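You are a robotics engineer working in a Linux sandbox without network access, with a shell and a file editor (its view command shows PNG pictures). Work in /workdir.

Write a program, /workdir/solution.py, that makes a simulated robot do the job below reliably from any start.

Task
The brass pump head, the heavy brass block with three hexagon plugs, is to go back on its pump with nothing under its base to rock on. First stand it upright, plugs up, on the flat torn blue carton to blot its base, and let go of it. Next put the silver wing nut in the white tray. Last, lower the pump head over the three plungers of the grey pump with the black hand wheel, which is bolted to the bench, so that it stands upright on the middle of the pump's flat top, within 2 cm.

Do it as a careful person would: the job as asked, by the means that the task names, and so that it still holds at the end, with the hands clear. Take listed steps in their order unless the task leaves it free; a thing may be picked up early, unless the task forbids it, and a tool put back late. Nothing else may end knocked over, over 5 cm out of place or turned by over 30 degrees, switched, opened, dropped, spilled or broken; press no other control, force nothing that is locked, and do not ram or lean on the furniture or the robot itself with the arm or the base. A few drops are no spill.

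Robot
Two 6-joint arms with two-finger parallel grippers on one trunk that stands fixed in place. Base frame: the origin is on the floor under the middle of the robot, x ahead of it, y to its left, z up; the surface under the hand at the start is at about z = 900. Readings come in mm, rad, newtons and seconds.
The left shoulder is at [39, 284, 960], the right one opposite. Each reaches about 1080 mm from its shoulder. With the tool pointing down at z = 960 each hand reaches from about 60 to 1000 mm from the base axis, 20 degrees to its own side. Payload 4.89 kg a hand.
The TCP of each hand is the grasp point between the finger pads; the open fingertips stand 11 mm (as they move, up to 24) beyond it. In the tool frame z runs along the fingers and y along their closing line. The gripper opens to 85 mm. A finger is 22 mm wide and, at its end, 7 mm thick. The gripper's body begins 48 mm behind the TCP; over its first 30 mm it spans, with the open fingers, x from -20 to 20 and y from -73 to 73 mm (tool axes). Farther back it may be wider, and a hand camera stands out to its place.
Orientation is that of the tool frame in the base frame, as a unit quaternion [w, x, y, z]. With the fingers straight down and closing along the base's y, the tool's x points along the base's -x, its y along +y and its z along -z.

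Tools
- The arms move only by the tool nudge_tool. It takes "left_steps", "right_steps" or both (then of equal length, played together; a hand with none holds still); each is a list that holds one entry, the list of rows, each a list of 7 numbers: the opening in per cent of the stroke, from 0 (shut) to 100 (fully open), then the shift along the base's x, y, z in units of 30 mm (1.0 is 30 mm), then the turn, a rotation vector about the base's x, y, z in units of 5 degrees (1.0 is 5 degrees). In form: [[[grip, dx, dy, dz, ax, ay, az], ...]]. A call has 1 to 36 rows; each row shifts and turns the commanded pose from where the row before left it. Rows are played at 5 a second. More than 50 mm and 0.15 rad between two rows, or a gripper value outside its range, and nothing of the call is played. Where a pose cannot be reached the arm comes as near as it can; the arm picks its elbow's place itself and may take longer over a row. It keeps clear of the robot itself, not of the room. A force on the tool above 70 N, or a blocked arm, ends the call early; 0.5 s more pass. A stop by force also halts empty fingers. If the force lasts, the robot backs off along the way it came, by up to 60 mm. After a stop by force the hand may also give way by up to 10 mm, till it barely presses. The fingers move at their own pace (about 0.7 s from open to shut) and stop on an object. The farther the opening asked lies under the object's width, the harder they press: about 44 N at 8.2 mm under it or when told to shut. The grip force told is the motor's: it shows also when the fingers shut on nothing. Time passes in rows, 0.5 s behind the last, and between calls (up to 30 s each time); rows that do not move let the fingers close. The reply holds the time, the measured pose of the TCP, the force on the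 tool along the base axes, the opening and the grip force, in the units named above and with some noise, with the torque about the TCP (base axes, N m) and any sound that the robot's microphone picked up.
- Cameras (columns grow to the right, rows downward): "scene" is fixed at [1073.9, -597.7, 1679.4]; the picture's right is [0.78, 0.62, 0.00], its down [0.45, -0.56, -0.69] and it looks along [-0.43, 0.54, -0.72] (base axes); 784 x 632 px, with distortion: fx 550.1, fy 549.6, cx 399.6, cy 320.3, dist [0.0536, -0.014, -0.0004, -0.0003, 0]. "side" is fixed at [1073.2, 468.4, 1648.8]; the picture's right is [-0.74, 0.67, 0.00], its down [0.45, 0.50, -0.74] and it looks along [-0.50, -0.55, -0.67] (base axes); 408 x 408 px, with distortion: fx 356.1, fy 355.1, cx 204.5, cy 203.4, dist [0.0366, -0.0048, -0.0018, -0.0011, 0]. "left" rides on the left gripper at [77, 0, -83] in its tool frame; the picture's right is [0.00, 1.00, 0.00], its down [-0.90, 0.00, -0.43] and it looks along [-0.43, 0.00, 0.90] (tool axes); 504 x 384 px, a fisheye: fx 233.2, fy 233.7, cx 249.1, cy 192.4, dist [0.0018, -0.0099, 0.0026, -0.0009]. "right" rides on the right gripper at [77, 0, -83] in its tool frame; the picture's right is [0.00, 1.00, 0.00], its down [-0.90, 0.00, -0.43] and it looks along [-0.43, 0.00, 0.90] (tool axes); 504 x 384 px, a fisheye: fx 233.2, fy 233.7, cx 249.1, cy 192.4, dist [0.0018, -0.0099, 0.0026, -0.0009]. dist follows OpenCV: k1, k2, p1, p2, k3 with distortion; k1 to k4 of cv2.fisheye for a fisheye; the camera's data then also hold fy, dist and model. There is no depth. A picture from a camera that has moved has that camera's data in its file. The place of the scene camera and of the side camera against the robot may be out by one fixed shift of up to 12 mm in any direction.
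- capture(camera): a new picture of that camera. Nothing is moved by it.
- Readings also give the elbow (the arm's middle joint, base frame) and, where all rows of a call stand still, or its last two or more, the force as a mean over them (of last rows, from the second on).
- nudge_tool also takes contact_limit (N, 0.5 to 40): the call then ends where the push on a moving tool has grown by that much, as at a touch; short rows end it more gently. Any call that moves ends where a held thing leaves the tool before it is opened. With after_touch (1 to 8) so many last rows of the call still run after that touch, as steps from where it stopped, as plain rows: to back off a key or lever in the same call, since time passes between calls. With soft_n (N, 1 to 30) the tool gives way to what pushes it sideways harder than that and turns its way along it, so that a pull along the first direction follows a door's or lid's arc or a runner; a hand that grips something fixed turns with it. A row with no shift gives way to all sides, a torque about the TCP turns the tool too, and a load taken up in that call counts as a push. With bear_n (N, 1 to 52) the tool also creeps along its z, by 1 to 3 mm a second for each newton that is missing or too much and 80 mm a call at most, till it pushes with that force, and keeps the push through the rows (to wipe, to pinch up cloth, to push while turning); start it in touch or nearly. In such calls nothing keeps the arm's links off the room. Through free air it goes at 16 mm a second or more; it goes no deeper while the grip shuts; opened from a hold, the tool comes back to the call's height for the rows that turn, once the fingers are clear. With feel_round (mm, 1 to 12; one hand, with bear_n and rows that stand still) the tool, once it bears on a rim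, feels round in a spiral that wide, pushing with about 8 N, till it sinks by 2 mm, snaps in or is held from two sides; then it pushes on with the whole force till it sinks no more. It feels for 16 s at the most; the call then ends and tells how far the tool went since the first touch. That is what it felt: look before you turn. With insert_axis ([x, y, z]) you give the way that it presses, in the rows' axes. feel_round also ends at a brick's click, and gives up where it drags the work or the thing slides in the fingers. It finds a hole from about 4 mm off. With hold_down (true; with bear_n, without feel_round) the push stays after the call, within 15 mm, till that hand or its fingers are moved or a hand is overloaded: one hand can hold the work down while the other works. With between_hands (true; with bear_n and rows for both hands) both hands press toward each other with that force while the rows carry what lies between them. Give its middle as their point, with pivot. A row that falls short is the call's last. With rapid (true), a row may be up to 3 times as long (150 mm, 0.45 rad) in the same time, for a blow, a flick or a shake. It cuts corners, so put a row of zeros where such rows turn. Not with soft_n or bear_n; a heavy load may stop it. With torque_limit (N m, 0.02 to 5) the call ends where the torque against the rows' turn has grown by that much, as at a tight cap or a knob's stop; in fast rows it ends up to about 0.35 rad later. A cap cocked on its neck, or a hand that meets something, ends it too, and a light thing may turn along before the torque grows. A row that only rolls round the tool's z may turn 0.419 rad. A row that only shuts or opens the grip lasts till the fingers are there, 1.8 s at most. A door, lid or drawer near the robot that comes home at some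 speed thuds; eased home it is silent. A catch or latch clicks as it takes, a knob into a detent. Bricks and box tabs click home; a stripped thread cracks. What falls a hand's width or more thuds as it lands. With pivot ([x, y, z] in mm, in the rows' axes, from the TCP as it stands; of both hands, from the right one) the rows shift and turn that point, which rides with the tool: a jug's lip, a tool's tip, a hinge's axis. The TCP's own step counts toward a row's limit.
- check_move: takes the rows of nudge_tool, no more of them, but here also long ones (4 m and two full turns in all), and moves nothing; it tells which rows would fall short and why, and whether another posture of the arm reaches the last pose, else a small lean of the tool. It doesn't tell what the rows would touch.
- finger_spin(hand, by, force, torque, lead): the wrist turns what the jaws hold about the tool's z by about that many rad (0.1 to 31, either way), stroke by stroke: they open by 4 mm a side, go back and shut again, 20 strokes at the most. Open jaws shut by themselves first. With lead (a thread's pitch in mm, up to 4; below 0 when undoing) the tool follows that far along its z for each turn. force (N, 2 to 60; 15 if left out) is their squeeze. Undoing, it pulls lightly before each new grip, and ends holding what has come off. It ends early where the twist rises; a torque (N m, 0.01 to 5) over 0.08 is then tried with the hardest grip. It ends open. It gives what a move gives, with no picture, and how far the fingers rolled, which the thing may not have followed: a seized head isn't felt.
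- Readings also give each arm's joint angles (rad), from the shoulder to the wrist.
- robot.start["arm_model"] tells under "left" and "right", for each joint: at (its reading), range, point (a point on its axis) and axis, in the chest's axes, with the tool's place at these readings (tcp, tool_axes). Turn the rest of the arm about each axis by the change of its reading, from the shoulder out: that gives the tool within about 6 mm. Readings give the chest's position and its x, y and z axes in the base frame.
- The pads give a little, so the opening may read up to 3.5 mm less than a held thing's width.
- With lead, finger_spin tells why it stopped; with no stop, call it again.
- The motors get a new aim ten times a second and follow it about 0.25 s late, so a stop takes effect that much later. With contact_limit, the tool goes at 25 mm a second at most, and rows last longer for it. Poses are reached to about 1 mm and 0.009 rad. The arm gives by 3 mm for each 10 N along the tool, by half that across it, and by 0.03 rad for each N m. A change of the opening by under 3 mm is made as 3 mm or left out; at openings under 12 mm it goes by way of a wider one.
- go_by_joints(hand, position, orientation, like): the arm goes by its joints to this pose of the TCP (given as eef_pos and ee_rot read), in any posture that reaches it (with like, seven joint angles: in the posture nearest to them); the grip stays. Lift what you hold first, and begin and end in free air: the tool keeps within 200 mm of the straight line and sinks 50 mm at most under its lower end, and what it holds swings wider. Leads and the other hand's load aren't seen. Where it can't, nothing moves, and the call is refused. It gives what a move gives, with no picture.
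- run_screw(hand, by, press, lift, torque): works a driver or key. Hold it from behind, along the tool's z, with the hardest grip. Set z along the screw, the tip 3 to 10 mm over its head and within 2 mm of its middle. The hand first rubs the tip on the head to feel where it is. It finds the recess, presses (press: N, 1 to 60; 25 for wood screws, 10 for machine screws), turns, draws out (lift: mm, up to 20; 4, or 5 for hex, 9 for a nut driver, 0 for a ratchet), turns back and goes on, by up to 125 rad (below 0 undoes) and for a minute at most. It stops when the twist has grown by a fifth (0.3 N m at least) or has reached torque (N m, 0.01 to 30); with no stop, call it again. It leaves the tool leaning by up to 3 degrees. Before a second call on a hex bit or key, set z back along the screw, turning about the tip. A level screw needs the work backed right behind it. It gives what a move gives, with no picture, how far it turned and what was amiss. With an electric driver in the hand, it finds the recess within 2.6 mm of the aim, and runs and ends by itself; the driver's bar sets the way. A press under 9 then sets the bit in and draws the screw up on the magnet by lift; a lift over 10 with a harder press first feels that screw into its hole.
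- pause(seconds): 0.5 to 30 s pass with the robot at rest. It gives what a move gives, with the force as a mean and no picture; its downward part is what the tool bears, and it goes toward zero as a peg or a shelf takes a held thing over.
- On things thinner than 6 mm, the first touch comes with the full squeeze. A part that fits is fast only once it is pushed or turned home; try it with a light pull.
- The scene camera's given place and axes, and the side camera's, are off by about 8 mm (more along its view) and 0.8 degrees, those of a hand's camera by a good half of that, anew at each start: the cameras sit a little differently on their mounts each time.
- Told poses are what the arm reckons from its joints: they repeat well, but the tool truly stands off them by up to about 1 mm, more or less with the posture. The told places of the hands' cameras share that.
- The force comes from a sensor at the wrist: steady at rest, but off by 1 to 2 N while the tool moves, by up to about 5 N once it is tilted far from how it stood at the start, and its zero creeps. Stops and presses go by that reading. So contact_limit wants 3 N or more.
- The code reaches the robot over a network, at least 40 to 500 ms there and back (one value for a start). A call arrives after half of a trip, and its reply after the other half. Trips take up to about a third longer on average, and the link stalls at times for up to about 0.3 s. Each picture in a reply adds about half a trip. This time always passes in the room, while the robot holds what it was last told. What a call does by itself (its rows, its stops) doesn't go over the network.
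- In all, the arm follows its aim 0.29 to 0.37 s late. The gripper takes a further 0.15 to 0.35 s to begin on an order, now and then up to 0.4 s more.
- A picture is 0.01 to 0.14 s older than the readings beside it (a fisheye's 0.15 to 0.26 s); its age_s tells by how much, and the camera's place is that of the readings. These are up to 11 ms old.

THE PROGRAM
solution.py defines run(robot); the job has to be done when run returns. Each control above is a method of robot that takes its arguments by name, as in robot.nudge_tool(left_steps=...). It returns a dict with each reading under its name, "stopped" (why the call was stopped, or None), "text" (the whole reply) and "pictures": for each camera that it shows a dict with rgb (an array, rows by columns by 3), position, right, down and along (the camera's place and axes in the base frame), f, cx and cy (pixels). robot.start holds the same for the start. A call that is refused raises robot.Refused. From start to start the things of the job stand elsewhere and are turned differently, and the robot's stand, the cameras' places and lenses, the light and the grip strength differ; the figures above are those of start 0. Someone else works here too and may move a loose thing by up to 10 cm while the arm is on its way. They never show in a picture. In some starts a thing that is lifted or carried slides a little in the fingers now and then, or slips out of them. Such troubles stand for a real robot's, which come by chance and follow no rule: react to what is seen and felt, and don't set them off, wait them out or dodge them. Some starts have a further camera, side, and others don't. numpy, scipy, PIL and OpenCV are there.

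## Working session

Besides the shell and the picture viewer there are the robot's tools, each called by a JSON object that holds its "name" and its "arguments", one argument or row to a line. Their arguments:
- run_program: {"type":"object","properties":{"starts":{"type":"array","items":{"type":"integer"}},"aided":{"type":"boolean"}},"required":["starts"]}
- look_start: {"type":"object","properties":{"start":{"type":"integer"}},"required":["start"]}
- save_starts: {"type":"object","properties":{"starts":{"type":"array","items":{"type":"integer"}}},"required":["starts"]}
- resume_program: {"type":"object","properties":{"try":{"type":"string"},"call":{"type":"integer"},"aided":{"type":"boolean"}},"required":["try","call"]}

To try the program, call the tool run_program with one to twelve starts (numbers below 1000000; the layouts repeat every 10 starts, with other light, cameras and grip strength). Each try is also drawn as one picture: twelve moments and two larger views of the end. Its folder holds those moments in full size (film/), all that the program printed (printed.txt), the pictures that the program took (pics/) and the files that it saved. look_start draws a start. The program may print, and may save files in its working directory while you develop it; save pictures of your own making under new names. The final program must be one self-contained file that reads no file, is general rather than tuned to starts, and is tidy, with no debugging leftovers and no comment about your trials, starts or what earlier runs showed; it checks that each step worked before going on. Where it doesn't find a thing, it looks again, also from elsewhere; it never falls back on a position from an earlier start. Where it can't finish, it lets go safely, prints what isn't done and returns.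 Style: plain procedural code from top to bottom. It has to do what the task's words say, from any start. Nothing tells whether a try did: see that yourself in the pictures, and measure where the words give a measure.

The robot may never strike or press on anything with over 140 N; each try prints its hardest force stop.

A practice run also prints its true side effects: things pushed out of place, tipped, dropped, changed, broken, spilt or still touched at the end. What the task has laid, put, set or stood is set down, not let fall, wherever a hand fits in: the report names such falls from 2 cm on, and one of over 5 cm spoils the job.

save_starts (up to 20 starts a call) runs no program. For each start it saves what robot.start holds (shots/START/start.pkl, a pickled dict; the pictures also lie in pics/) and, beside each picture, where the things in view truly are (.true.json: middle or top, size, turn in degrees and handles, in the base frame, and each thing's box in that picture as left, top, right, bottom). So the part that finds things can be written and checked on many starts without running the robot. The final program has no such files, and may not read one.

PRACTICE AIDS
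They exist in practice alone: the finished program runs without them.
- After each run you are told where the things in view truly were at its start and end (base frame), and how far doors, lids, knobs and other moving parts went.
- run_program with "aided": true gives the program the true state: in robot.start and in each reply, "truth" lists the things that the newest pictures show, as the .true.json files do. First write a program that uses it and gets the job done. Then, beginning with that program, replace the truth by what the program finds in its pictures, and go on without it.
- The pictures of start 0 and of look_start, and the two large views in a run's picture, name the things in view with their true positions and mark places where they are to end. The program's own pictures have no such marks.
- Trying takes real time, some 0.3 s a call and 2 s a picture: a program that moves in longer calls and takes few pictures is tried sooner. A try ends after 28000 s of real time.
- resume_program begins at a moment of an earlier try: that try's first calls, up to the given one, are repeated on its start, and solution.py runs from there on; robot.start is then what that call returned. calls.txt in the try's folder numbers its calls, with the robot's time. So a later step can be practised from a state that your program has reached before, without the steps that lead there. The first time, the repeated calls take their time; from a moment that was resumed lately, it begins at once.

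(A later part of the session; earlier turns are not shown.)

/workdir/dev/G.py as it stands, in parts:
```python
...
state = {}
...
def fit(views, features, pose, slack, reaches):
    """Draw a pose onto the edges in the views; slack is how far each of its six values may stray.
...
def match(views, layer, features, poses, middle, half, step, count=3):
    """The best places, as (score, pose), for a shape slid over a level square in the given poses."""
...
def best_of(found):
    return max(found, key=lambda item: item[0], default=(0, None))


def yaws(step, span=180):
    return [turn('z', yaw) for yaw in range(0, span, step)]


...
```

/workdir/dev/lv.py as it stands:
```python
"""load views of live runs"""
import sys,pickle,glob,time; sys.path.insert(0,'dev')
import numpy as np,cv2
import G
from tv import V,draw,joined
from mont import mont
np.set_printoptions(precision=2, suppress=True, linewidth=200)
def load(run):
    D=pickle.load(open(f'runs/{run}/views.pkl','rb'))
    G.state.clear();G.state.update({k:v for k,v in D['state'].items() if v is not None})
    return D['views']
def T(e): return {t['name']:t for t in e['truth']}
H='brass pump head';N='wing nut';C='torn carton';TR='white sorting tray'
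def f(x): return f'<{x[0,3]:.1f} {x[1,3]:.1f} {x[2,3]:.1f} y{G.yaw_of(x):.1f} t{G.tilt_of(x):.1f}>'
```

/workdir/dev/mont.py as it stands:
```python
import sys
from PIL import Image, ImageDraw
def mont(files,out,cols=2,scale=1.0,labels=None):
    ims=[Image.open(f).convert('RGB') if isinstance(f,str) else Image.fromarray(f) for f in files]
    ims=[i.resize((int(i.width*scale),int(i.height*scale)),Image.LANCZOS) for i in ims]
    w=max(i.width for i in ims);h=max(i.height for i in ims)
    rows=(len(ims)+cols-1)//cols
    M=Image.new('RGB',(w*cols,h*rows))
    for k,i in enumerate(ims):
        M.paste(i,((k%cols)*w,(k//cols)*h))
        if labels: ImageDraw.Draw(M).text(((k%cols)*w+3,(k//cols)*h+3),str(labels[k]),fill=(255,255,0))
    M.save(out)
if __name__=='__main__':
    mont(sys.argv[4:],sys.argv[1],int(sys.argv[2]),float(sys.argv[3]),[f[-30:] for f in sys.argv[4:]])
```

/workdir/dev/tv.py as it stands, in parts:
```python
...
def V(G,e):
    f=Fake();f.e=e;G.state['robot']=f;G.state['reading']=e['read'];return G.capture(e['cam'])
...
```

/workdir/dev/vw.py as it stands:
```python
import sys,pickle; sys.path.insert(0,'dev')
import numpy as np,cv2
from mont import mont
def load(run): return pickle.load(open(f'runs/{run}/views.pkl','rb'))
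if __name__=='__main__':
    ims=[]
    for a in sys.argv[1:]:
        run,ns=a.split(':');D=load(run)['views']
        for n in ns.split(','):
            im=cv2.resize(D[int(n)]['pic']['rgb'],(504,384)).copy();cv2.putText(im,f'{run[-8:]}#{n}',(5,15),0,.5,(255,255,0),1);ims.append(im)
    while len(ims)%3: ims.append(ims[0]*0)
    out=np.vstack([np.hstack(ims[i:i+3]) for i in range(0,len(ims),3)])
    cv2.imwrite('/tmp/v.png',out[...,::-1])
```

View /tmp/v.png

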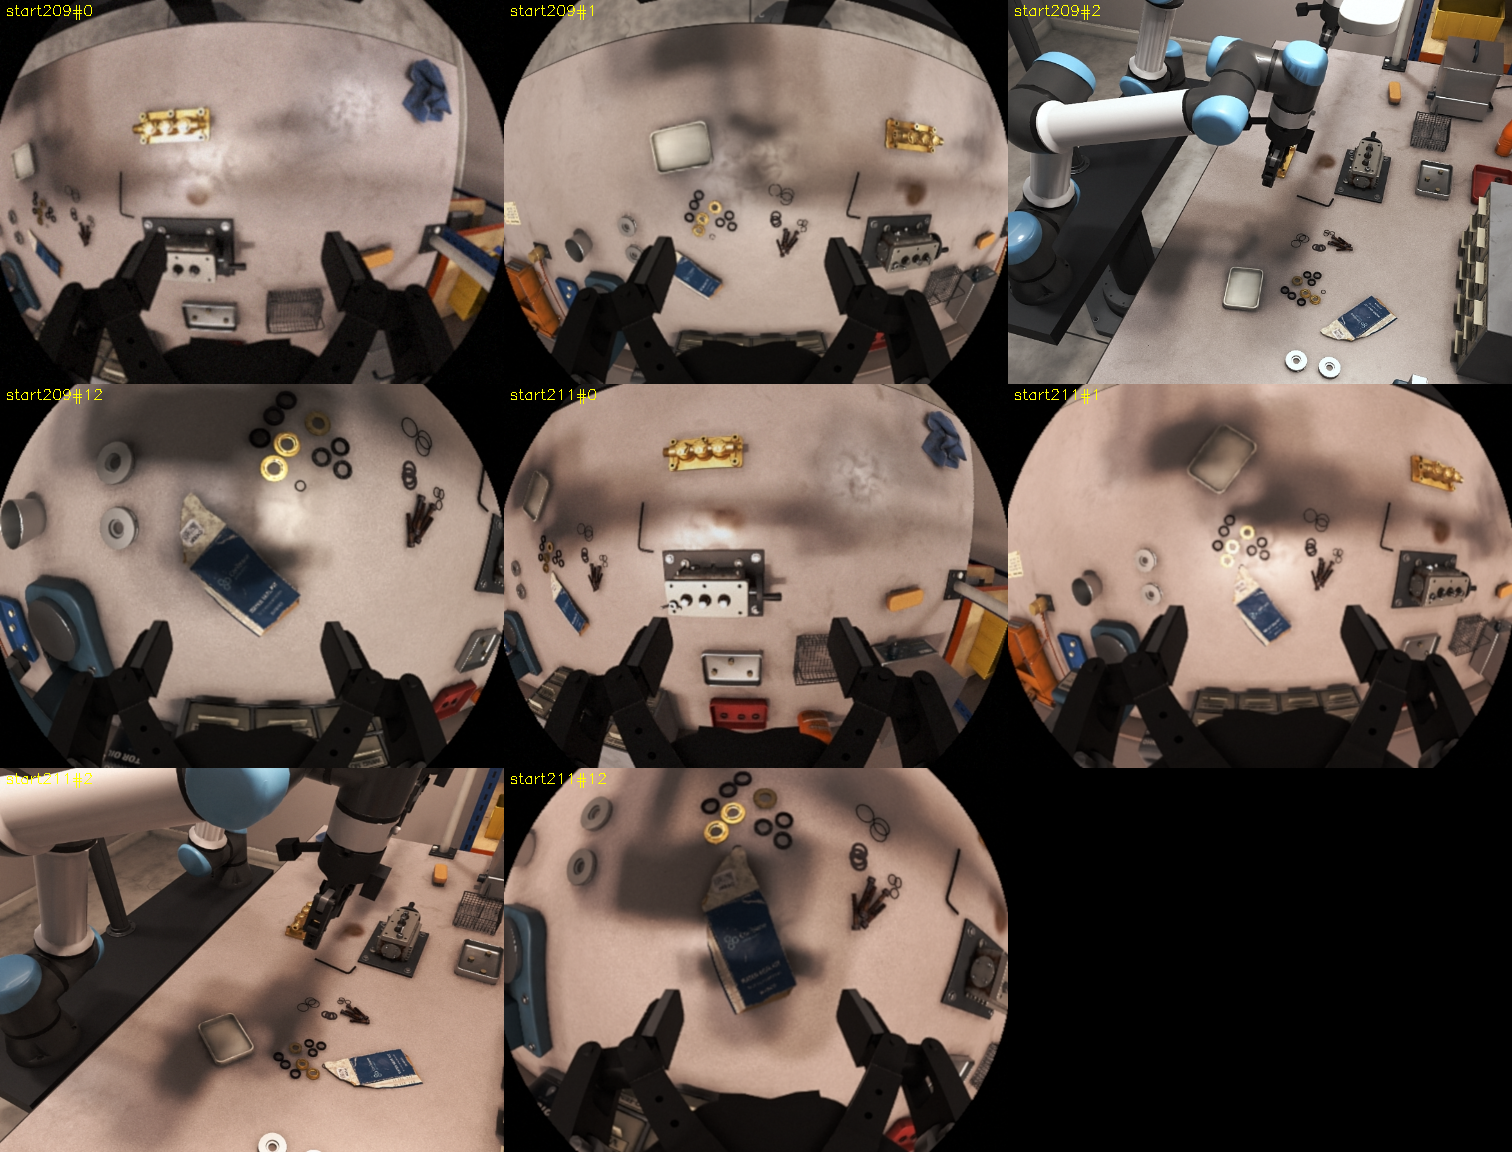

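```bash
cd /workdir && python dev/vw.py 021_start209:13,18,23 021_start211:13,18,23; grep -E "follow" runs/021_start209/log.txt runs/021_start211/log.txt | cut -c1-200 | head
```

```text
(no output)
```

View /tmp/v.png

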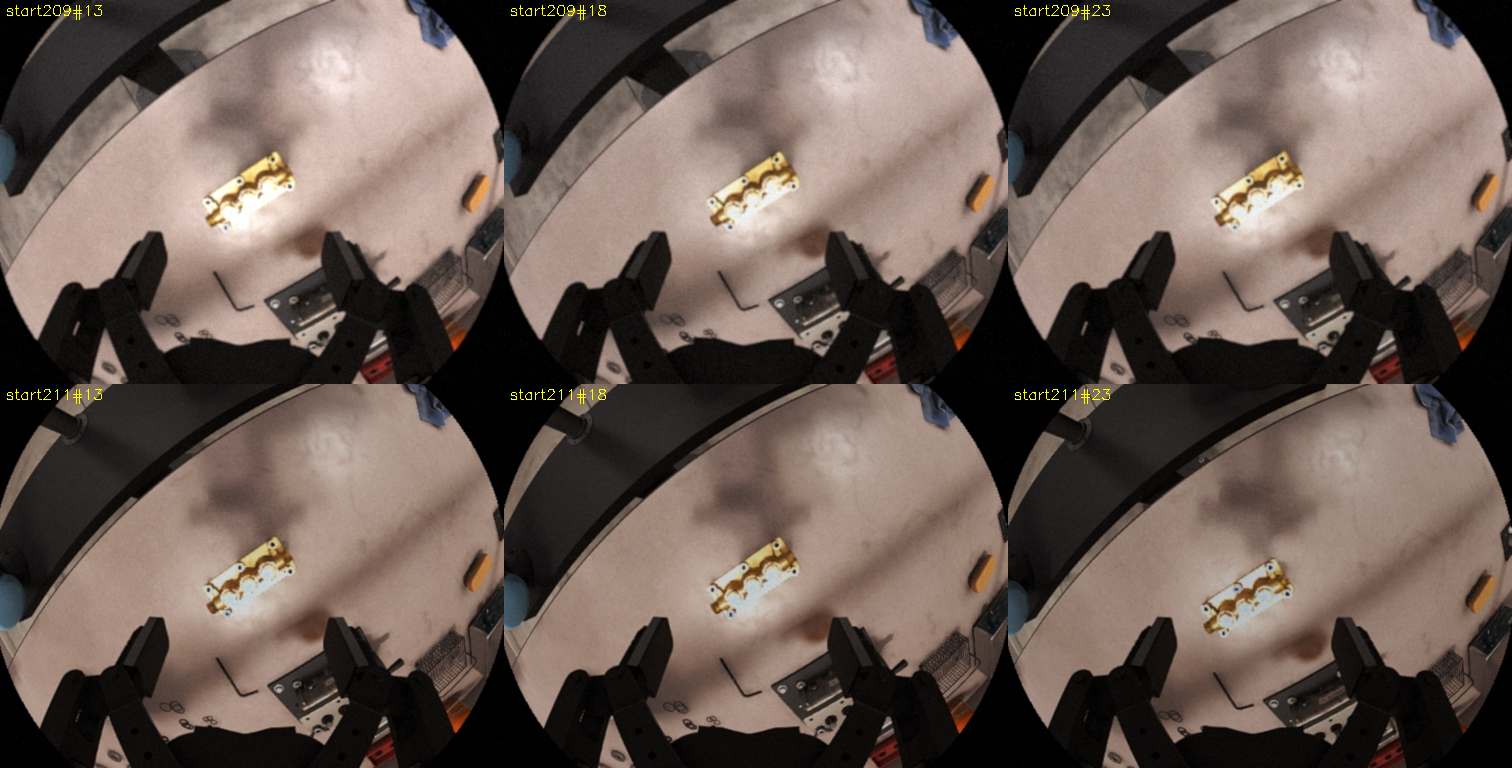

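```bash
cd /workdir && awk '$1>235' runs/021_start201/log.txt | grep -vE "spot_tray|contents|detour" | cut -c1-210 | head -60; ls runs/021_start201
```

```text
 [ 607.8 -176.9]
 [ 657.1 -173.4]] [0.0]
 238.4 sight_deck(right, <0.0 0.0 53.0 y180.0 t170.0>, <689.7 160.1 981.4 y89.8 t0.0>) -> <690.6 159.6 980.8 y89.7 t0.0> [0.2]
 244.1 track_head(view#33, <762.4 -213.9 911.9 y36.3 t3.7>) -> (0.85, <762.6 -213.9 911.0 y36.3 t4.6>) [0.3]
 251.3    TRUE brass pump head [762.0, -216.0, 936.0] y-144.0 t4
 251.3 track_head(view#34, <762.6 -213.9 911.0 y36.3 t4.6>) -> (0.79, <762.2 -214.2 912.1 y36.2 t4.4>) [0.4]
 254.1    TRUE brass pump head [762.0, -218.0, 966.0] y-144.0 t5
 254.1    TRUE torn carton [771.0, -217.0, 907.0] y-49.0 t0
 254.1 track_head(view#35, <761.8 -216.2 942.7 y36.2 t4.7>) -> (0.78, <761.8 -216.3 941.9 y36.1 t4.3>) [0.4]
 254.1 pick_head(right, <0.0 0.0 53.0 y180.0 t170.0>) -> True [1.3]
 256.6    follow right <781.5 -124.5 1001.0 y-132.1 t167.0> off 62.2 w 0.0 F [0.3, -0.6, -0.5] stopped in row 6 (right hand): the held thing left the tool; the commanded pose is now the measured one
 258.1 carry_head(right, <690.6 159.6 980.8 y89.7 t0.0>) -> False [0.0]
 261.0    TRUE brass pump head [767.0, -163.0, 924.0] y-147.0 t0
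 261.0    TRUE torn carton [771.0, -217.0, 920.0] y113.0 t159
 261.0 spot_head(view#36, [ 780.5 -121.6  900. ], 130) -> ((0.74, <766.7 -162.0 898.2 y32.4 t1.4>), (0.73, <766.7 -162.0 898.2 y32.4 t1.4>)) [0.8]
 261.0 find(pump head, <780.5 -121.6 900.0 y48.0 t0.0>) -> <766.7 -162.0 898.2 y32.4 t1.4> [0.8]
 261.0 take_head(((0, <689.7 160.1 981.4 y89.8 t0.0>), (60, <689.7 160.1 981.4 y-90.2 t0.0>))) -> (right, <0.0 0.0 53.0 y180.0 t170.0>, <689.7 160.1 981.4 y89.8 t0.0>) [0.8]
 266.0 sight_deck(right, <0.0 0.0 53.0 y180.0 t170.0>, <689.7 160.1 981.4 y89.8 t0.0>) -> <690.5 159.9 981.2 y89.7 t0.0> [0.2]
 271.1 track_head(view#38, <766.7 -162.0 898.2 y32.4 t1.4>) -> (0.64, <768.1 -160.4 895.6 y32.0 t2.3>) [4.7]
 282.9    TRUE brass pump head [766.0, -162.0, 924.0] y-148.0 t0
 282.9    TRUE torn carton [773.0, -243.0, 905.0] y102.0 t176
 282.9 track_head(view#39, <768.1 -160.4 895.6 y32.0 t2.3>) -> (0.82, <765.5 -161.3 899.6 y32.2 t0.1>) [0.4]
 285.7    follow right <767.5 -161.5 980.0 y-147.9 t167.7> off 6.1 w 25.6 F [0.1, -0.4, -12.2] None
 285.7    TRUE brass pump head [766.0, -162.0, 950.0] y-148.0 t0
 285.7 track_head(view#40, <765.2 -161.7 925.5 y32.2 t0.6>) -> (0.81, <765.5 -161.5 925.3 y32.2 t0.1>) [0.3]
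 285.7 pick_head(right, <0.0 0.0 53.0 y180.0 t170.0>) -> True [5.6]
 288.3    follow right <787.3 -44.5 997.5 y-130.0 t167.7> off 39.6 w 0.0 F [-0.2, -0.8, -1.2] stopped in row 7 (right hand): the held thing left the tool; the commanded pose is now the measured one
 289.8 carry_head(right, <690.5 159.9 981.2 y89.7 t0.0>) -> False [0.0]
 291.9    TRUE brass pump head [786.0, -96.0, 924.0] y-137.0 t0
 291.9 spot_head(view#41, [785.4 -45.2 900. ], 130) -> ((0.82, <785.7 -95.5 898.7 y42.5 t0.7>), (0.82, <785.6 -95.5 898.8 y42.5 t0.6>)) [0.5]
 291.9 find(pump head, <785.4 -45.2 900.0 y50.0 t0.0>) -> <785.7 -95.5 898.7 y42.5 t0.7> [0.5]
 291.9 take_head(((0, <689.7 160.1 981.4 y89.8 t0.0>), (60, <689.7 160.1 981.4 y-90.2 t0.0>))) -> (right, <0.0 0.0 53.0 y180.0 t170.0>, <689.7 160.1 981.4 y89.8 t0.0>) [0.5]
 295.9 sight_deck(right, <0.0 0.0 53.0 y180.0 t170.0>, <689.7 160.1 981.4 y89.8 t0.0>) -> <690.6 159.6 981.4 y89.7 t0.0> [0.1]
 300.4 track_head(view#43, <785.7 -95.5 898.7 y42.5 t0.7>) -> (0.81, <785.8 -95.2 898.0 y42.3 t0.5>) [0.3]
 307.6    TRUE brass pump head [786.0, -95.0, 924.0] y-137.0 t0
 307.6 track_head(view#44, <785.8 -95.2 898.0 y42.3 t0.5>) -> (0.79, <784.8 -95.5 899.4 y42.3 t0.2>) [0.4]
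 310.3    TRUE brass pump head [786.0, -95.0, 952.0] y-137.0 t0
 310.3 track_head(view#45, <784.6 -95.2 930.3 y42.3 t0.4>) -> (0.80, <785.4 -94.8 927.8 y42.2 t0.7>) [0.4]
 310.3 pick_head(right, <0.0 0.0 53.0 y180.0 t170.0>) -> True [1.2]
 313.7    TRUE brass pump head [806.0, 62.0, 970.0] y-115.0 t0
 313.7 track_head(view#46, <805.2 61.9 945.3 y64.2 t0.3>) -> (0.73, <805.4 62.0 945.2 y64.3 t0.7>) [0.4]
 [774.1 142. ]
 [732.3 151.3]] [0.0]
 317.8    TRUE brass pump head [691.0, 160.0, 1054.0] y-90.0 t0
 317.8 track_head(view#47, <690.7 160.0 1029.9 y89.5 t0.3>) -> (0.82, <691.2 159.4 1029.9 y89.5 t0.3>) [0.3]
 317.8 carry_head(right, <690.6 159.6 981.4 y89.7 t0.0>) -> True [0.8]
 326.0    follow right <690.4 161.0 1035.8 y-90.2 t170.6> off 16.1 w 25.6 F [-1.4, -2.1, -6.2] stopped in row 29 (right hand): the force on the tool changed by as much as was asked; the commanded pose now lies 
 327.5    TRUE brass pump head [691.0, 160.0, 1006.0] y-90.0 t0
 327.5 track_head(view#48, <690.6 159.1 981.5 y89.7 t0.4>) -> (0.78, <690.6 159.9 981.6 y89.7 t0.7>) [0.3]
 327.5 lower_head(right, <690.6 159.6 981.4 y89.7 t0.0>) -> True [0.4]
 327.5 seated(<690.6 159.9 981.6 y89.7 t0.7>, <690.6 159.6 981.4 y89.7 t0.0>, 3) -> True [0.0]
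 332.7    TRUE brass pump head [690.0, 160.0, 1006.0] y-90.0 t0
 332.7 track_head(view#49, <690.6 159.9 981.6 y89.7 t0.7>) -> (0.83, <691.0 160.4 980.4 y89.5 t0.6>) [0.3]
 332.7 release_head(right) -> True [0.3]
 332.7 seated(<691.0 160.4 980.4 y89.5 t0.6>, <690.6 159.6 981.4 y89.7 t0.0>, 2.50) -> True [0.0]
 341.8 mount {'left': array([ 0.4,  0.1, -6.5, -0. ,  0.1, -0.1]), 'right': array([-2.2,  5.3, -4.7, -0.6, -0.4,  0. ])} cpu 62
calls.txt
film
film.png
log.txt
pics
printed.txt
solution.py
views.pkl
```

```bash
cd /workdir && cat > dev/u20.py <<'EOF'
import glob,re,numpy as np
P=r'<(\S+) (\S+) (\S+) y(\S+) t(\S+)>'
for d in sorted(glob.glob('runs/01[24569]_*')+glob.glob('runs/02*')):
    lines=open(d+'/log.txt').read().split('\n');held=False;out=[];last=None
    for i,l in enumerate(lines):
        if 'pick_head' in l and 'True' in l: held=True
        if 'release_head' in l or 'left the tool' in l: 
            if 'left the tool' in l and held:
                nxt=[x for x in lines[i:i+8] if 'TRUE' in x and('brass' in x or 'carton' in x)]
                out.append('DROP from %s -> %s'%(last,' | '.join(x.split('TRUE')[1].replace('brass pump ','').replace('torn ','') for x in nxt[:2])))
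            held=False
        m=re.search(r'track_head\(view#\d+, '+P+r'\) -> \((\S+), '+P,l)
        if m:
            v=[float(x) for x in m.groups()];last=[round(x) for x in v[6:9]]
            if held and (np.linalg.norm(np.subtract(v[:3],v[6:9]))>3.5 or abs(v[4]-v[10])>3): out.append('slide %s tilt %.0f'%(np.round(np.subtract(v[6:9],v[:3])),v[10]))
    if out: print(d[5:],'; '.join(out))
EOF
python dev/u20.py
```

```text
012_start1 slide [2. 1. 0.] tilt 4
012_start2 slide [-0. -2. -0.] tilt 4
012_start3 slide [ 2. -1. -5.] tilt 4
012_start6 slide [-1. -1. -2.] tilt 5
012_start7 slide [-1. -0. -6.] tilt 1
014_start100 slide [ 0.  2. -6.] tilt 3
014_start101 slide [ 1. -0. -5.] tilt 0
014_start102 slide [ 0. -2. -0.] tilt 4
014_start103 slide [ 1. -1.  0.] tilt 4
014_start104 slide [-0.  0. -2.] tilt 5; slide [-1. -1. -7.] tilt 3
014_start105 slide [ 0.  0. -7.] tilt 0; slide [ 0. -1. -4.] tilt 2; slide [ 0. -2. -9.] tilt 1
014_start107 slide [-1. -1. -4.] tilt 0
014_start109 slide [1. 1. 0.] tilt 3
015_start121 slide [2. 2. 0.] tilt 4; DROP from [751, -56, 946] ->  head [883.0, 6.0, 925.0] y-171.0 t120
015_start122 slide [ 0. -0. -4.] tilt 0; slide [-0. -0. -4.] tilt 1; DROP from [854, 55, 963] ->  head [967.0, 174.0, 931.0] y-89.0 t124
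015_start123 slide [ 0.  1. -5.] tilt 0; slide [ 3. -2.  0.] tilt 3; DROP from [891, -93, 944] ->  head [886.0, -22.0, 924.0] y-174.0 t0; DROP from [874, 137, 971] ->  head [838.0, 198.0, 929.0] y-103.0 t6; slide [ 0.  0. -4.] tilt 1; slide [-1. -0. -5.] tilt 0
015_start124 slide [ 0.  1. -2.] tilt 4; DROP from [824, -140, 945] ->  head [915.0, -85.0, 925.0] y-154.0 t120
015_start125 DROP from [784, -405, 943] ->  head [792.0, -400.0, 924.0] y111.0 t0; slide [ 0. -2.  0.] tilt 4
016_start125 slide [ 1. -2.  0.] tilt 3
016_start126 slide [ 0.  1. -4.] tilt 0; slide [-1.  2. -6.] tilt 1; slide [-0. -0. -2.] tilt 5; slide [ 0.  1. -7.] tilt 0
016_start127 slide [-2. -0. -2.] tilt 4
016_start128 slide [ 1. -2.  0.] tilt 3; DROP from [869, -207, 935] ->  head [867.0, -65.0, 924.0] y150.0 t0
016_start129 slide [1. 4. 0.] tilt 4
019_start150 slide [ 1.  1. -2.] tilt 4
019_start151 slide [1. 2. 0.] tilt 3
019_start152 DROP from [499, 199, 929] ->  head [518.0, 91.0, 924.0] y-89.0 t0; slide [ 0. -3. -0.] tilt 4; slide [-1. -1. -6.] tilt 0
019_start153 slide [-2. -0. -8.] tilt 0; slide [ 2. -2.  0.] tilt 3; slide [  0.  -0. -11.] tilt 0
019_start154 DROP from [502, 102, 930] ->  head [480.0, 50.0, 924.0] y-96.0 t0 |  head [482.0, 50.0, 924.0] y-96.0 t0; DROP from [447, -403, 943] ->  head [545.0, -478.0, 924.0] y-179.0 t0; slide [-0. -0. -1.] tilt 5
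019_start155 slide [ 0. -2. -0.] tilt 4
019_start156 slide [ 0.  0. -2.] tilt 5
019_start158 slide [ 2. -3.  0.] tilt 4
019_start159 slide [ 1.  2. -0.] tilt 4
020_start176 DROP from [500, 200, 930] ->  head [501.0, 173.0, 924.0] y-89.0 t0; slide [ 0.  0. -2.] tilt 5
021_start201 slide [2. 2. 0.] tilt 3; DROP from [762, -216, 942] ->  head [767.0, -163.0, 924.0] y-147.0 t0 |  carton [771.0, -217.0, 920.0] y113.0 t159; DROP from [766, -162, 925] ->  head [786.0, -96.0, 924.0] y-137.0 t0
021_start202 DROP from [498, 201, 928] ->  head [526.0, 59.0, 924.0] y-89.0 t0 |  head [525.0, 59.0, 924.0] y-89.0 t0; slide [ 0.  1. -4.] tilt 0
021_start203 DROP from [514, -362, 943] ->  head [544.0, -359.0, 924.0] y175.0 t0; slide [-1. -0. -4.] tilt 0; slide [ 2. -1.  0.] tilt 3
021_start205 DROP from [447, 99, 930] ->  head [468.0, 44.0, 924.0] y-90.0 t0; DROP from [465, 44, 930] ->  head [466.0, 42.0, 924.0] y-90.0 t0; slide [ 0. -0. -5.] tilt 0; slide [ 2. -3.  0.] tilt 4; slide [-2.  1. -8.] tilt 1; slide [ -0.  -0. -18.] tilt 1
021_start206 slide [ 0. -0. -2.] tilt 5
021_start207 slide [-0.  1. -5.] tilt 0
021_start208 slide [ 0. -3. -0.] tilt 4
```

```bash
cd /workdir && python dev/vw.py 021_start201:35,36,38,39; cat dev/inj.py
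```

```text
# ---- development only: let things drop on purpose, to practise the recovery
import os as _os
_PLAN=eval(open('/workdir/dev/inj.txt').read())
def _key():
    r=state['robot'].start
    t={x['name']:x for x in r['truth']}
    import re;m=re.search(r'start(\d+)',_os.getcwd())
    if m: return int(m[1])
    n=int(open('/workdir/dev/inj.n').read());open('/workdir/dev/inj.n','w').write(str(n+1));return n
_TODO=None
def call(control,**a):
    global _TODO
    if _TODO is None:
        k=_key();_TODO=list(_PLAN[k%len(_PLAN)]);_log(f'INJECT plan {k} {_TODO} {_os.getcwd()}')
    if control=='nudge_tool' and _TODO and 'contact_limit' not in a:
        hand='left' if 'left_steps' in a else 'right';rows=a[hand+'_steps'][0];what,d=_TODO[0]
        head='held' in state;nut=not head and state['grip'][hand]==0 and opening(hand)>2 and 'tray' in state
        at=where(hand)[:3,3]+np.cumsum(np.array(rows)[:,1:4]*30,0);hit=np.zeros(len(rows),bool)
        if what=='deck' and head and 'tray' in state: hit=np.linalg.norm(at[:,:2]-state['pump'][:2,3],axis=1)<d
        if what=='carton' and head and 'tray' not in state: hit=np.linalg.norm(at[:,:2]-state['carton'][:2,3],axis=1)<d
        if what=='nut' and nut: hit=(np.linalg.norm(at[:,:2]-state['pump'][:2,3],axis=1)>d)&(np.abs(np.array(rows)[:,1:4]).sum(1)>0.1)
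        if what=='tray' and nut: hit=np.linalg.norm(at[:,:2]-state['tray'][:2,3],axis=1)<d
        if hit.any():
            k=int(hit.argmax());rows=[list(r) for r in rows]+[[0]*7 for _ in range(6)];rows=rows[:min(k+4,36)]
            for r in rows[max(k-1,0):]: r[0]=min(100,(opening(hand)+22)/.85)
            _call(control,**{hand+'_steps':[rows]});r=_call(control,**{hand+'_steps':[[[0]*7]*4]})
            r['stopped']='the held thing left the tool';_log(f'INJECT {_TODO.pop(0)} at {at[k]}');return r
    return _call(control,**a)
```

View /tmp/v.png

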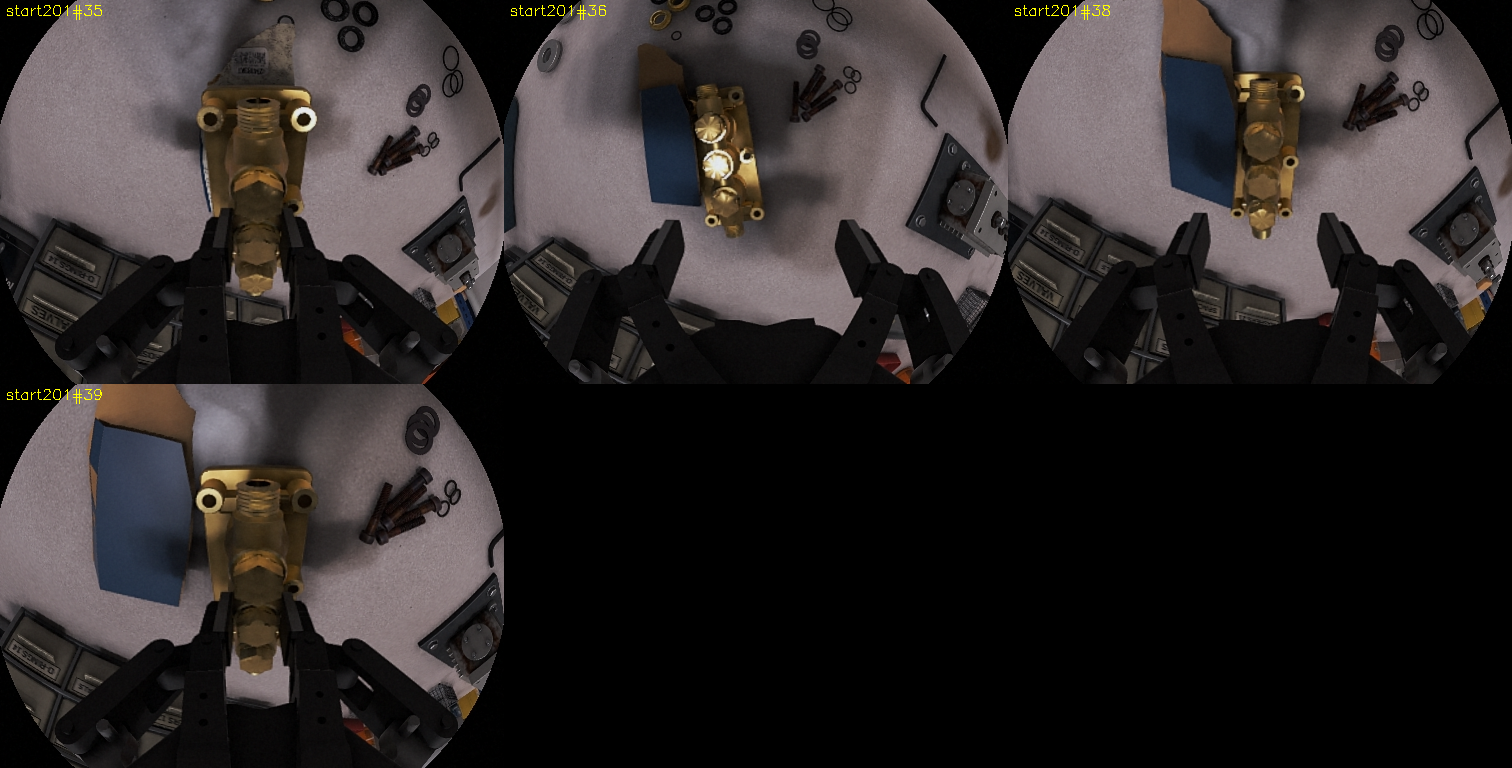

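```bash
cd /workdir && cat > dev/u21.py <<'EOF'
from lv import *
ims=[]
for run,ns in (('021_start209',(13,18,23)),('021_start211',(13,18,23)),('021_start201',(36,41))):
    L=load(run)
    for n in ns:
        v=V(G,L[n]);t=T(L[n]).get(H) or T(L[0])[H];c=np.array(t['centre'])
        t0=time.time()
        r=G.match([v],'light',G.head_features,G.yaws(6),[c[0]+40,c[1]-30,900],130,2.5)
        t1=time.time();out=[]
        for s,p in r[:2]:
            s2,p2=G.fit([v],G.head_features,p,[5,5,5,5,5,5],(8,6,4,2));s3,p3=G.fit([v],G.head_features,p,[5,5,5,5,5,5],(4,3,2))
            out.append(f'{s:.2f} {f(p)} -> {s2:.2f} {f(p2)} / {s3:.2f} {f(p3)}')
        print(run,n,c,round(t1-t0,1),*out,sep='\n   ')
        ims.append(np.uint8(np.dstack([v['brass']]*3)*255)[100:290,150:350])
cv2.imwrite('/tmp/v.png',np.hstack(ims))
EOF
python dev/u21.py
```

```text
021_start209
   13
   [550. 100. 924.]
   0.4
   0.39 <547.5 100.0 900.0 y90.0 t0.0> -> 0.82 <549.4 99.2 899.0 y90.3 t1.2> / 0.82 <549.4 99.1 898.7 y90.3 t1.3>
   0.18 <547.5 152.5 900.0 y90.0 t0.0> -> 0.35 <549.4 153.0 898.3 y89.8 t2.5> / 0.33 <549.5 153.2 897.2 y89.9 t2.0>
021_start209
   18
   [550. 100. 924.]
   0.4
   0.37 <547.5 100.0 900.0 y90.0 t0.0> -> 0.76 <549.8 99.1 897.9 y90.2 t1.4> / 0.75 <549.8 99.1 897.8 y90.2 t1.5>
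   0.18 <690.0 50.0 900.0 y90.0 t0.0> -> 0.26 <683.9 45.9 907.5 y87.5 t13.0> / 0.24 <691.7 49.9 899.8 y90.8 t3.2>
021_start209
   23
   [550. 100. 924.]
   0.4
   0.39 <547.5 100.0 900.0 y90.0 t0.0> -> 0.76 <549.9 99.1 897.2 y90.0 t1.8> / 0.77 <550.0 99.0 897.1 y90.0 t2.1>
   0.18 <547.5 155.0 900.0 y90.0 t0.0> -> 0.35 <550.2 153.3 895.4 y89.6 t2.2> / 0.35 <550.2 153.5 895.0 y89.7 t1.6>
021_start211
   13
   [450. 150. 924.]
   0.4
   0.38 <450.0 150.0 900.0 y90.0 t0.0> -> 0.66 <450.7 148.8 897.4 y89.7 t1.0> / 0.67 <450.7 148.9 897.5 y89.8 t0.8>
   0.20 <597.5 125.0 900.0 y90.0 t0.0> -> 0.15 <593.6 118.1 903.8 y88.6 t8.0> / 0.13 <603.2 125.6 897.1 y86.8 t2.6>
021_start211
   18
   [450. 150. 924.]
   0.4
   0.38 <450.0 150.0 900.0 y90.0 t0.0> -> 0.68 <450.8 148.7 897.8 y89.7 t1.4> / 0.68 <450.8 148.6 897.8 y89.7 t1.4>
   0.19 <597.5 125.0 900.0 y90.0 t0.0> -> 0.13 <599.6 125.3 897.5 y90.5 t9.5> / 0.12 <597.0 120.2 893.2 y97.2 t10.1>
021_start211
   23
   [450. 150. 924.]
   0.4
   0.36 <447.5 150.0 900.0 y90.0 t0.0> -> 0.64 <451.0 148.2 898.8 y90.0 t3.1> / 0.66 <451.1 148.3 899.1 y90.1 t3.6>
   0.19 <580.0 150.0 900.0 y90.0 t0.0> -> 0.30 <573.6 154.0 920.4 y86.3 t16.4> / 0.18 <581.3 150.3 899.7 y87.6 t7.9>
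021_start201
   36
   [ 767. -163.  924.]
   0.4
   0.37 <764.5 -163.0 900.0 y30.0 t0.0> -> 0.73 <766.7 -162.0 898.3 y32.5 t1.3> / 0.73 <766.4 -162.2 899.0 y32.5 t0.6>
   0.26 <754.5 -228.0 900.0 y24.0 t0.0> -> 0.32 <757.1 -223.6 903.3 y26.7 t6.0> / 0.24 <755.5 -222.8 906.8 y27.0 t5.0>
021_start201
   41
   [786. -96. 924.]
   0.4
   0.39 <783.5 -96.0 900.0 y42.0 t0.0> -> 0.82 <785.6 -95.5 898.7 y42.5 t0.6> / 0.83 <785.6 -95.5 898.7 y42.5 t0.7>
   0.23 <778.5 -236.0 900.0 y24.0 t0.0> -> 0.29 <779.9 -249.5 886.2 y20.9 t14.3> / 0.16 <777.6 -235.7 902.1 y18.6 t6.1>
```

View /tmp/v.png

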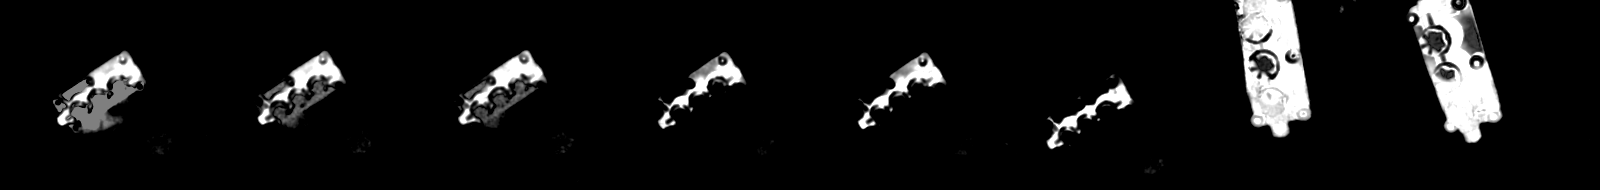

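```bash
cd /workdir && cat > dev/u22.py <<'EOF'
from lv import *
import re
def new(view,place,half):
    found=[]
    levels=[(place,G.BENCH+5,half)]
    if np.abs(G.state['pump'][:2,3]-place[:2]).max()<half+40: levels.append((G.state['pump'][:3,3],G.BENCH+G.DECK_HEIGHT+5,60))
    for mid,level,h in levels:
        for _,pose in G.match([view],'light',G.head_features,G.yaws(6),[*mid[:2],level],h,3,count=2):
            found.append(G.fit([view],G.head_features,pose,[6,6,8,5,5,5],(10,6,4,2)))
    return found
k=int(sys.argv[1])
for d in sorted(glob.glob('runs/015_*')+glob.glob('runs/019*')+glob.glob('runs/021*'))[k::2]:
    L=load(d[5:]);out=[];truth={};tr=[]
    for e in L: truth={**truth,**T(e)};tr.append(truth)
    for l in open(d+'/log.txt'):
        m=re.search(r'spot_head\(view#(\d+), \[(.*?)\], (\d+)\) -> \((?:\(([\d.]+), <(\S+) (\S+))?',l)
        if not m: continue
        n=int(m[1]);place=np.array(m[2].split(),float);half=int(m[3]);c=np.array(tr[max(n,1)][H]['centre'])
        if n>4 and half>200: continue
        v=V(G,L[n]);s,p=G.best_of(new(v,place,half))
        old=float(m[4] or 0);oe=np.linalg.norm(np.array([m[5],m[6]],float)-c[:2]) if m[4] else 999;ne=np.linalg.norm(p[:2,3]-c[:2])
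        okold=oe<30 and old>.55;oknew=ne<30 and s>.55
        out.append('.' if okold and oknew and s>old-.06 else f'[{n}{v["name"][:2]} h{half} old {old:.2f}/{oe:.0f} new {s:.2f}/{ne:.0f} t{tr[n][H]["tilt"]}]')
    print(d[5:],''.join(out),flush=True)
EOF
(python dev/u22.py 0 > /tmp/a0.txt & python dev/u22.py 1 > /tmp/a1.txt; wait); sort /tmp/a0.txt /tmp/a1.txt
```

```text
015_start120 [0le h480 old 0.89/0 new 0.58/195 t0][1ri h480 old 0.69/4 new 0.50/197 t0].[3si h480 old 0.73/29 new 0.86/224 t0].
015_start121 [0le h480 old 0.84/2 new 0.67/244 t0][1ri h480 old 0.80/10 new 0.54/249 t0][2sc h480 old 0.00/999 new 0.63/485 t0][3si h480 old 0.82/23 new 0.63/240 t0]..[43le h130 old 0.44/42 new 0.41/252 t120][44ri h130 old 0.52/7 new 0.51/6 t120][45ri h130 old 0.40/16 new 0.32/5 t120][46ri h130 old 0.00/999 new 0.38/241 t120][47ri h130 old 0.00/999 new 0.43/264 t120][52ri h130 old 0.47/8 new 0.44/8 t120][53ri h130 old 0.33/6 new 0.45/5 t120][54le h130 old 0.38/14 new 0.37/174 t120][59ri h130 old 0.46/8 new 0.41/10 t120][60ri h130 old 0.36/7 new 0.43/3 t120][61le h130 old 0.39/14 new 0.36/121 t120][66ri h130 old 0.48/7 new 0.29/7 t120][67ri h130 old 0.39/10 new 0.40/8 t120][68le h130 old 0.41/11 new 0.51/150 t120]
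015_start122 [0le h480 old 0.89/1 new 0.62/195 t0][1ri h480 old 0.87/3 new 0.53/197 t0][2sc h480 old 0.77/34 new 0.79/19 t0]...[52le h130 old 0.00/999 new 0.43/233 t124][53le h130 old 0.00/999 new 0.46/231 t124][54ri h130 old 0.00/999 new 0.34/441 t124][55ri h130 old 0.00/999 new 0.31/443 t124][60le h130 old 0.32/13 new 0.22/37 t124][61le h130 old 0.41/38 new 0.36/125 t124][62le h130 old 0.34/29 new 0.37/167 t124][67le h130 old 0.35/20 new 0.17/143 t124][68le h130 old 0.42/42 new 0.25/117 t124][69le h130 old 0.31/15 new 0.40/166 t124][74le h130 old 0.36/25 new 0.25/42 t124][75le h130 old 0.43/45 new 0.26/119 t124][76le h130 old 0.33/21 new 0.39/166 t124]
015_start123 [0le h480 old 0.90/2 new 0.58/194 t0][1ri h480 old 0.76/6 new 0.54/197 t0][2sc h480 old 0.30/693 new 0.53/255 t0][3si h480 old 0.82/18 new 0.85/228 t0]...[70le h130 old 0.80/1 new 0.53/7 t6]
015_start124 [0le h480 old 0.87/4 new 0.55/197 t0][1ri h480 old 0.87/2 new 0.52/288 t0]....[44le h130 old 0.50/4 new 0.55/229 t120][45ri h130 old 0.37/10 new 0.36/8 t120][46ri h130 old 0.41/7 new 0.44/6 t120][47ri h130 old 0.00/999 new 0.53/239 t120][48ri h130 old 0.00/999 new 0.38/240 t120][53ri h130 old 0.40/8 new 0.43/6 t120][54ri h130 old 0.36/5 new 0.40/139 t120][55ri h130 old 0.41/8 new 0.37/6 t120][60ri h130 old 0.43/7 new 0.36/2 t120][61ri h130 old 0.41/10 new 0.47/133 t120][62ri h130 old 0.40/7 new 0.41/6 t120][67ri h130 old 0.43/8 new 0.44/8 t120][68ri h130 old 0.43/15 new 0.46/134 t120][69ri h130 old 0.41/7 new 0.48/6 t120]
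015_start125 [0le h480 old 0.80/5 new 0.69/244 t0][1ri h480 old 0.88/4 new 0.56/249 t0][2sc h480 old 0.75/6 new 0.66/243 t0][3si h480 old 0.29/704 new 0.60/230 t0]...
019_start150 [0le h480 old 0.88/2 new 0.57/193 t0][1ri h480 old 0.69/3 new 0.51/192 t0][2sc h480 old 0.00/999 new 0.59/243 t0][3si h480 old 0.82/26 new 0.84/225 t0]..
019_start151 [0le h480 old 0.82/1 new 0.68/246 t0][1ri h480 old 0.76/8 new 0.51/244 t0][2sc h480 old 0.00/999 new 0.56/245 t0][3si h480 old 0.71/9 new 0.87/234 t0].[27ri h130 old 0.84/2 new 0.58/7 t4]
019_start152 [0le h480 old 0.89/2 new 0.58/193 t0][1ri h480 old 0.80/3 new 0.52/248 t0][2sc h480 old 0.81/39 new 0.76/35 t0][3si h480 old 0.67/15 new 0.60/253 t0]...
019_start153 [0le h480 old 0.88/2 new 0.59/255 t0][1ri h480 old 0.87/9 new 0.55/195 t0].[3si h480 old 0.23/309 new 0.60/241 t0]..
019_start154 [0le h480 old 0.88/3 new 0.68/254 t0][1ri h480 old 0.77/3 new 0.46/199 t0].......
019_start155 [0le h480 old 0.83/4 new 0.67/246 t0][1ri h480 old 0.83/5 new 0.52/248 t0][2sc h480 old 0.00/999 new 0.77/231 t0][3si h480 old 0.20/313 new 0.61/247 t0]..
019_start156 [0le h480 old 0.90/2 new 0.54/194 t0][1ri h480 old 0.86/5 new 0.57/221 t0][2sc h480 old 0.72/9 new 0.76/235 t0]...
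019_start157 
019_start158 [0le h480 old 0.89/1 new 0.59/247 t0][1ri h480 old 0.79/3 new 0.52/198 t0][2sc h480 old 0.57/10 new 0.57/459 t0][3si h480 old 0.78/35 new 0.77/32 t0]..
019_start159 [0le h480 old 0.84/4 new 0.57/196 t0][1ri h480 old 0.76/3 new 0.50/192 t0]....
021_start200 [0le h480 old 0.89/2 new 0.60/194 t0].[2sc h480 old 0.57/28 new 0.56/260 t0]....
021_start201 [0le h480 old 0.86/3 new 0.68/245 t0][1ri h480 old 0.87/3 new 0.53/247 t0][2sc h480 old 0.85/15 new 0.78/8 t0][3si h480 old 0.42/693 new 0.64/246 t0]..[31ri h130 old 0.85/2 new 0.58/8 t4][36ri h130 old 0.74/1 new 0.37/42 t0].
021_start202 [0le h480 old 0.90/3 new 0.60/193 t0][1ri h480 old 0.78/7 new 0.55/245 t0][2sc h480 old 0.47/704 new 0.45/591 t0][3si h480 old 0.82/14 new 0.86/233 t0]....
021_start203 [0le h480 old 0.90/1 new 0.54/243 t0][1ri h480 old 0.78/5 new 0.57/223 t0][2sc h480 old 0.77/31 new 0.64/596 t0][3si h480 old 0.77/5 new 0.87/242 t0].....
021_start204 [0le h480 old 0.88/3 new 0.54/196 t0][1ri h480 old 0.79/3 new 0.50/198 t0].[3si h480 old 0.80/14 new 0.65/247 t0]...
021_start205 [0le h480 old 0.83/4 new 0.62/244 t0][1ri h480 old 0.75/3 new 0.52/248 t0][2sc h480 old 0.84/14 new 0.51/234 t0]......[41ri h130 old 0.78/3 new 0.40/125 t4]
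021_start206 [0le h480 old 0.89/1 new 0.55/195 t0][1ri h480 old 0.82/5 new 0.57/248 t0]..[13le h130 old 0.44/12 new 0.83/0 t0]...
021_start207 [0le h480 old 0.88/1 new 0.67/246 t0][1ri h480 old 0.74/13 new 0.52/246 t0][2sc h480 old 0.64/11 new 0.84/231 t0]...[42le h130 old 0.84/2 new 0.73/2 t4]
021_start208 .[1ri h480 old 0.71/2 new 0.50/227 t0][2sc h480 old 0.83/26 new 0.74/23 t0]....
021_start209 [0le h480 old 0.84/3 new 0.55/197 t0].[2sc h480 old 0.42/672 new 0.57/241 t0].[13le h130 old 0.41/6 new 0.82/1 t0][18le h130 old 0.00/999 new 0.76/1 t0][23le h130 old 0.00/999 new 0.76/1 t0][24le h130 old 0.31/709 new 0.32/776 t0][29le h130 old 0.42/5 new 0.80/1 t0]
021_start210 .[1ri h480 old 0.80/3 new 0.59/237 t0][2sc h480 old 0.85/16 new 0.59/239 t0]...[32ri h130 old 0.79/2 new 0.41/12 t4]
021_start211 [0le h480 old 0.82/3 new 0.65/244 t0][1ri h480 old 0.82/1 new 0.54/249 t0][2sc h480 old 0.34/42 new 0.66/472 t0].[13le h130 old 0.00/999 new 0.67/1 t0][18le h130 old 0.00/999 new 0.68/2 t0][23le h130 old 0.00/999 new 0.66/2 t0][24le h130 old 0.23/732 new 0.31/701 t0][29le h130 old 0.00/999 new 0.69/1 t0]
```

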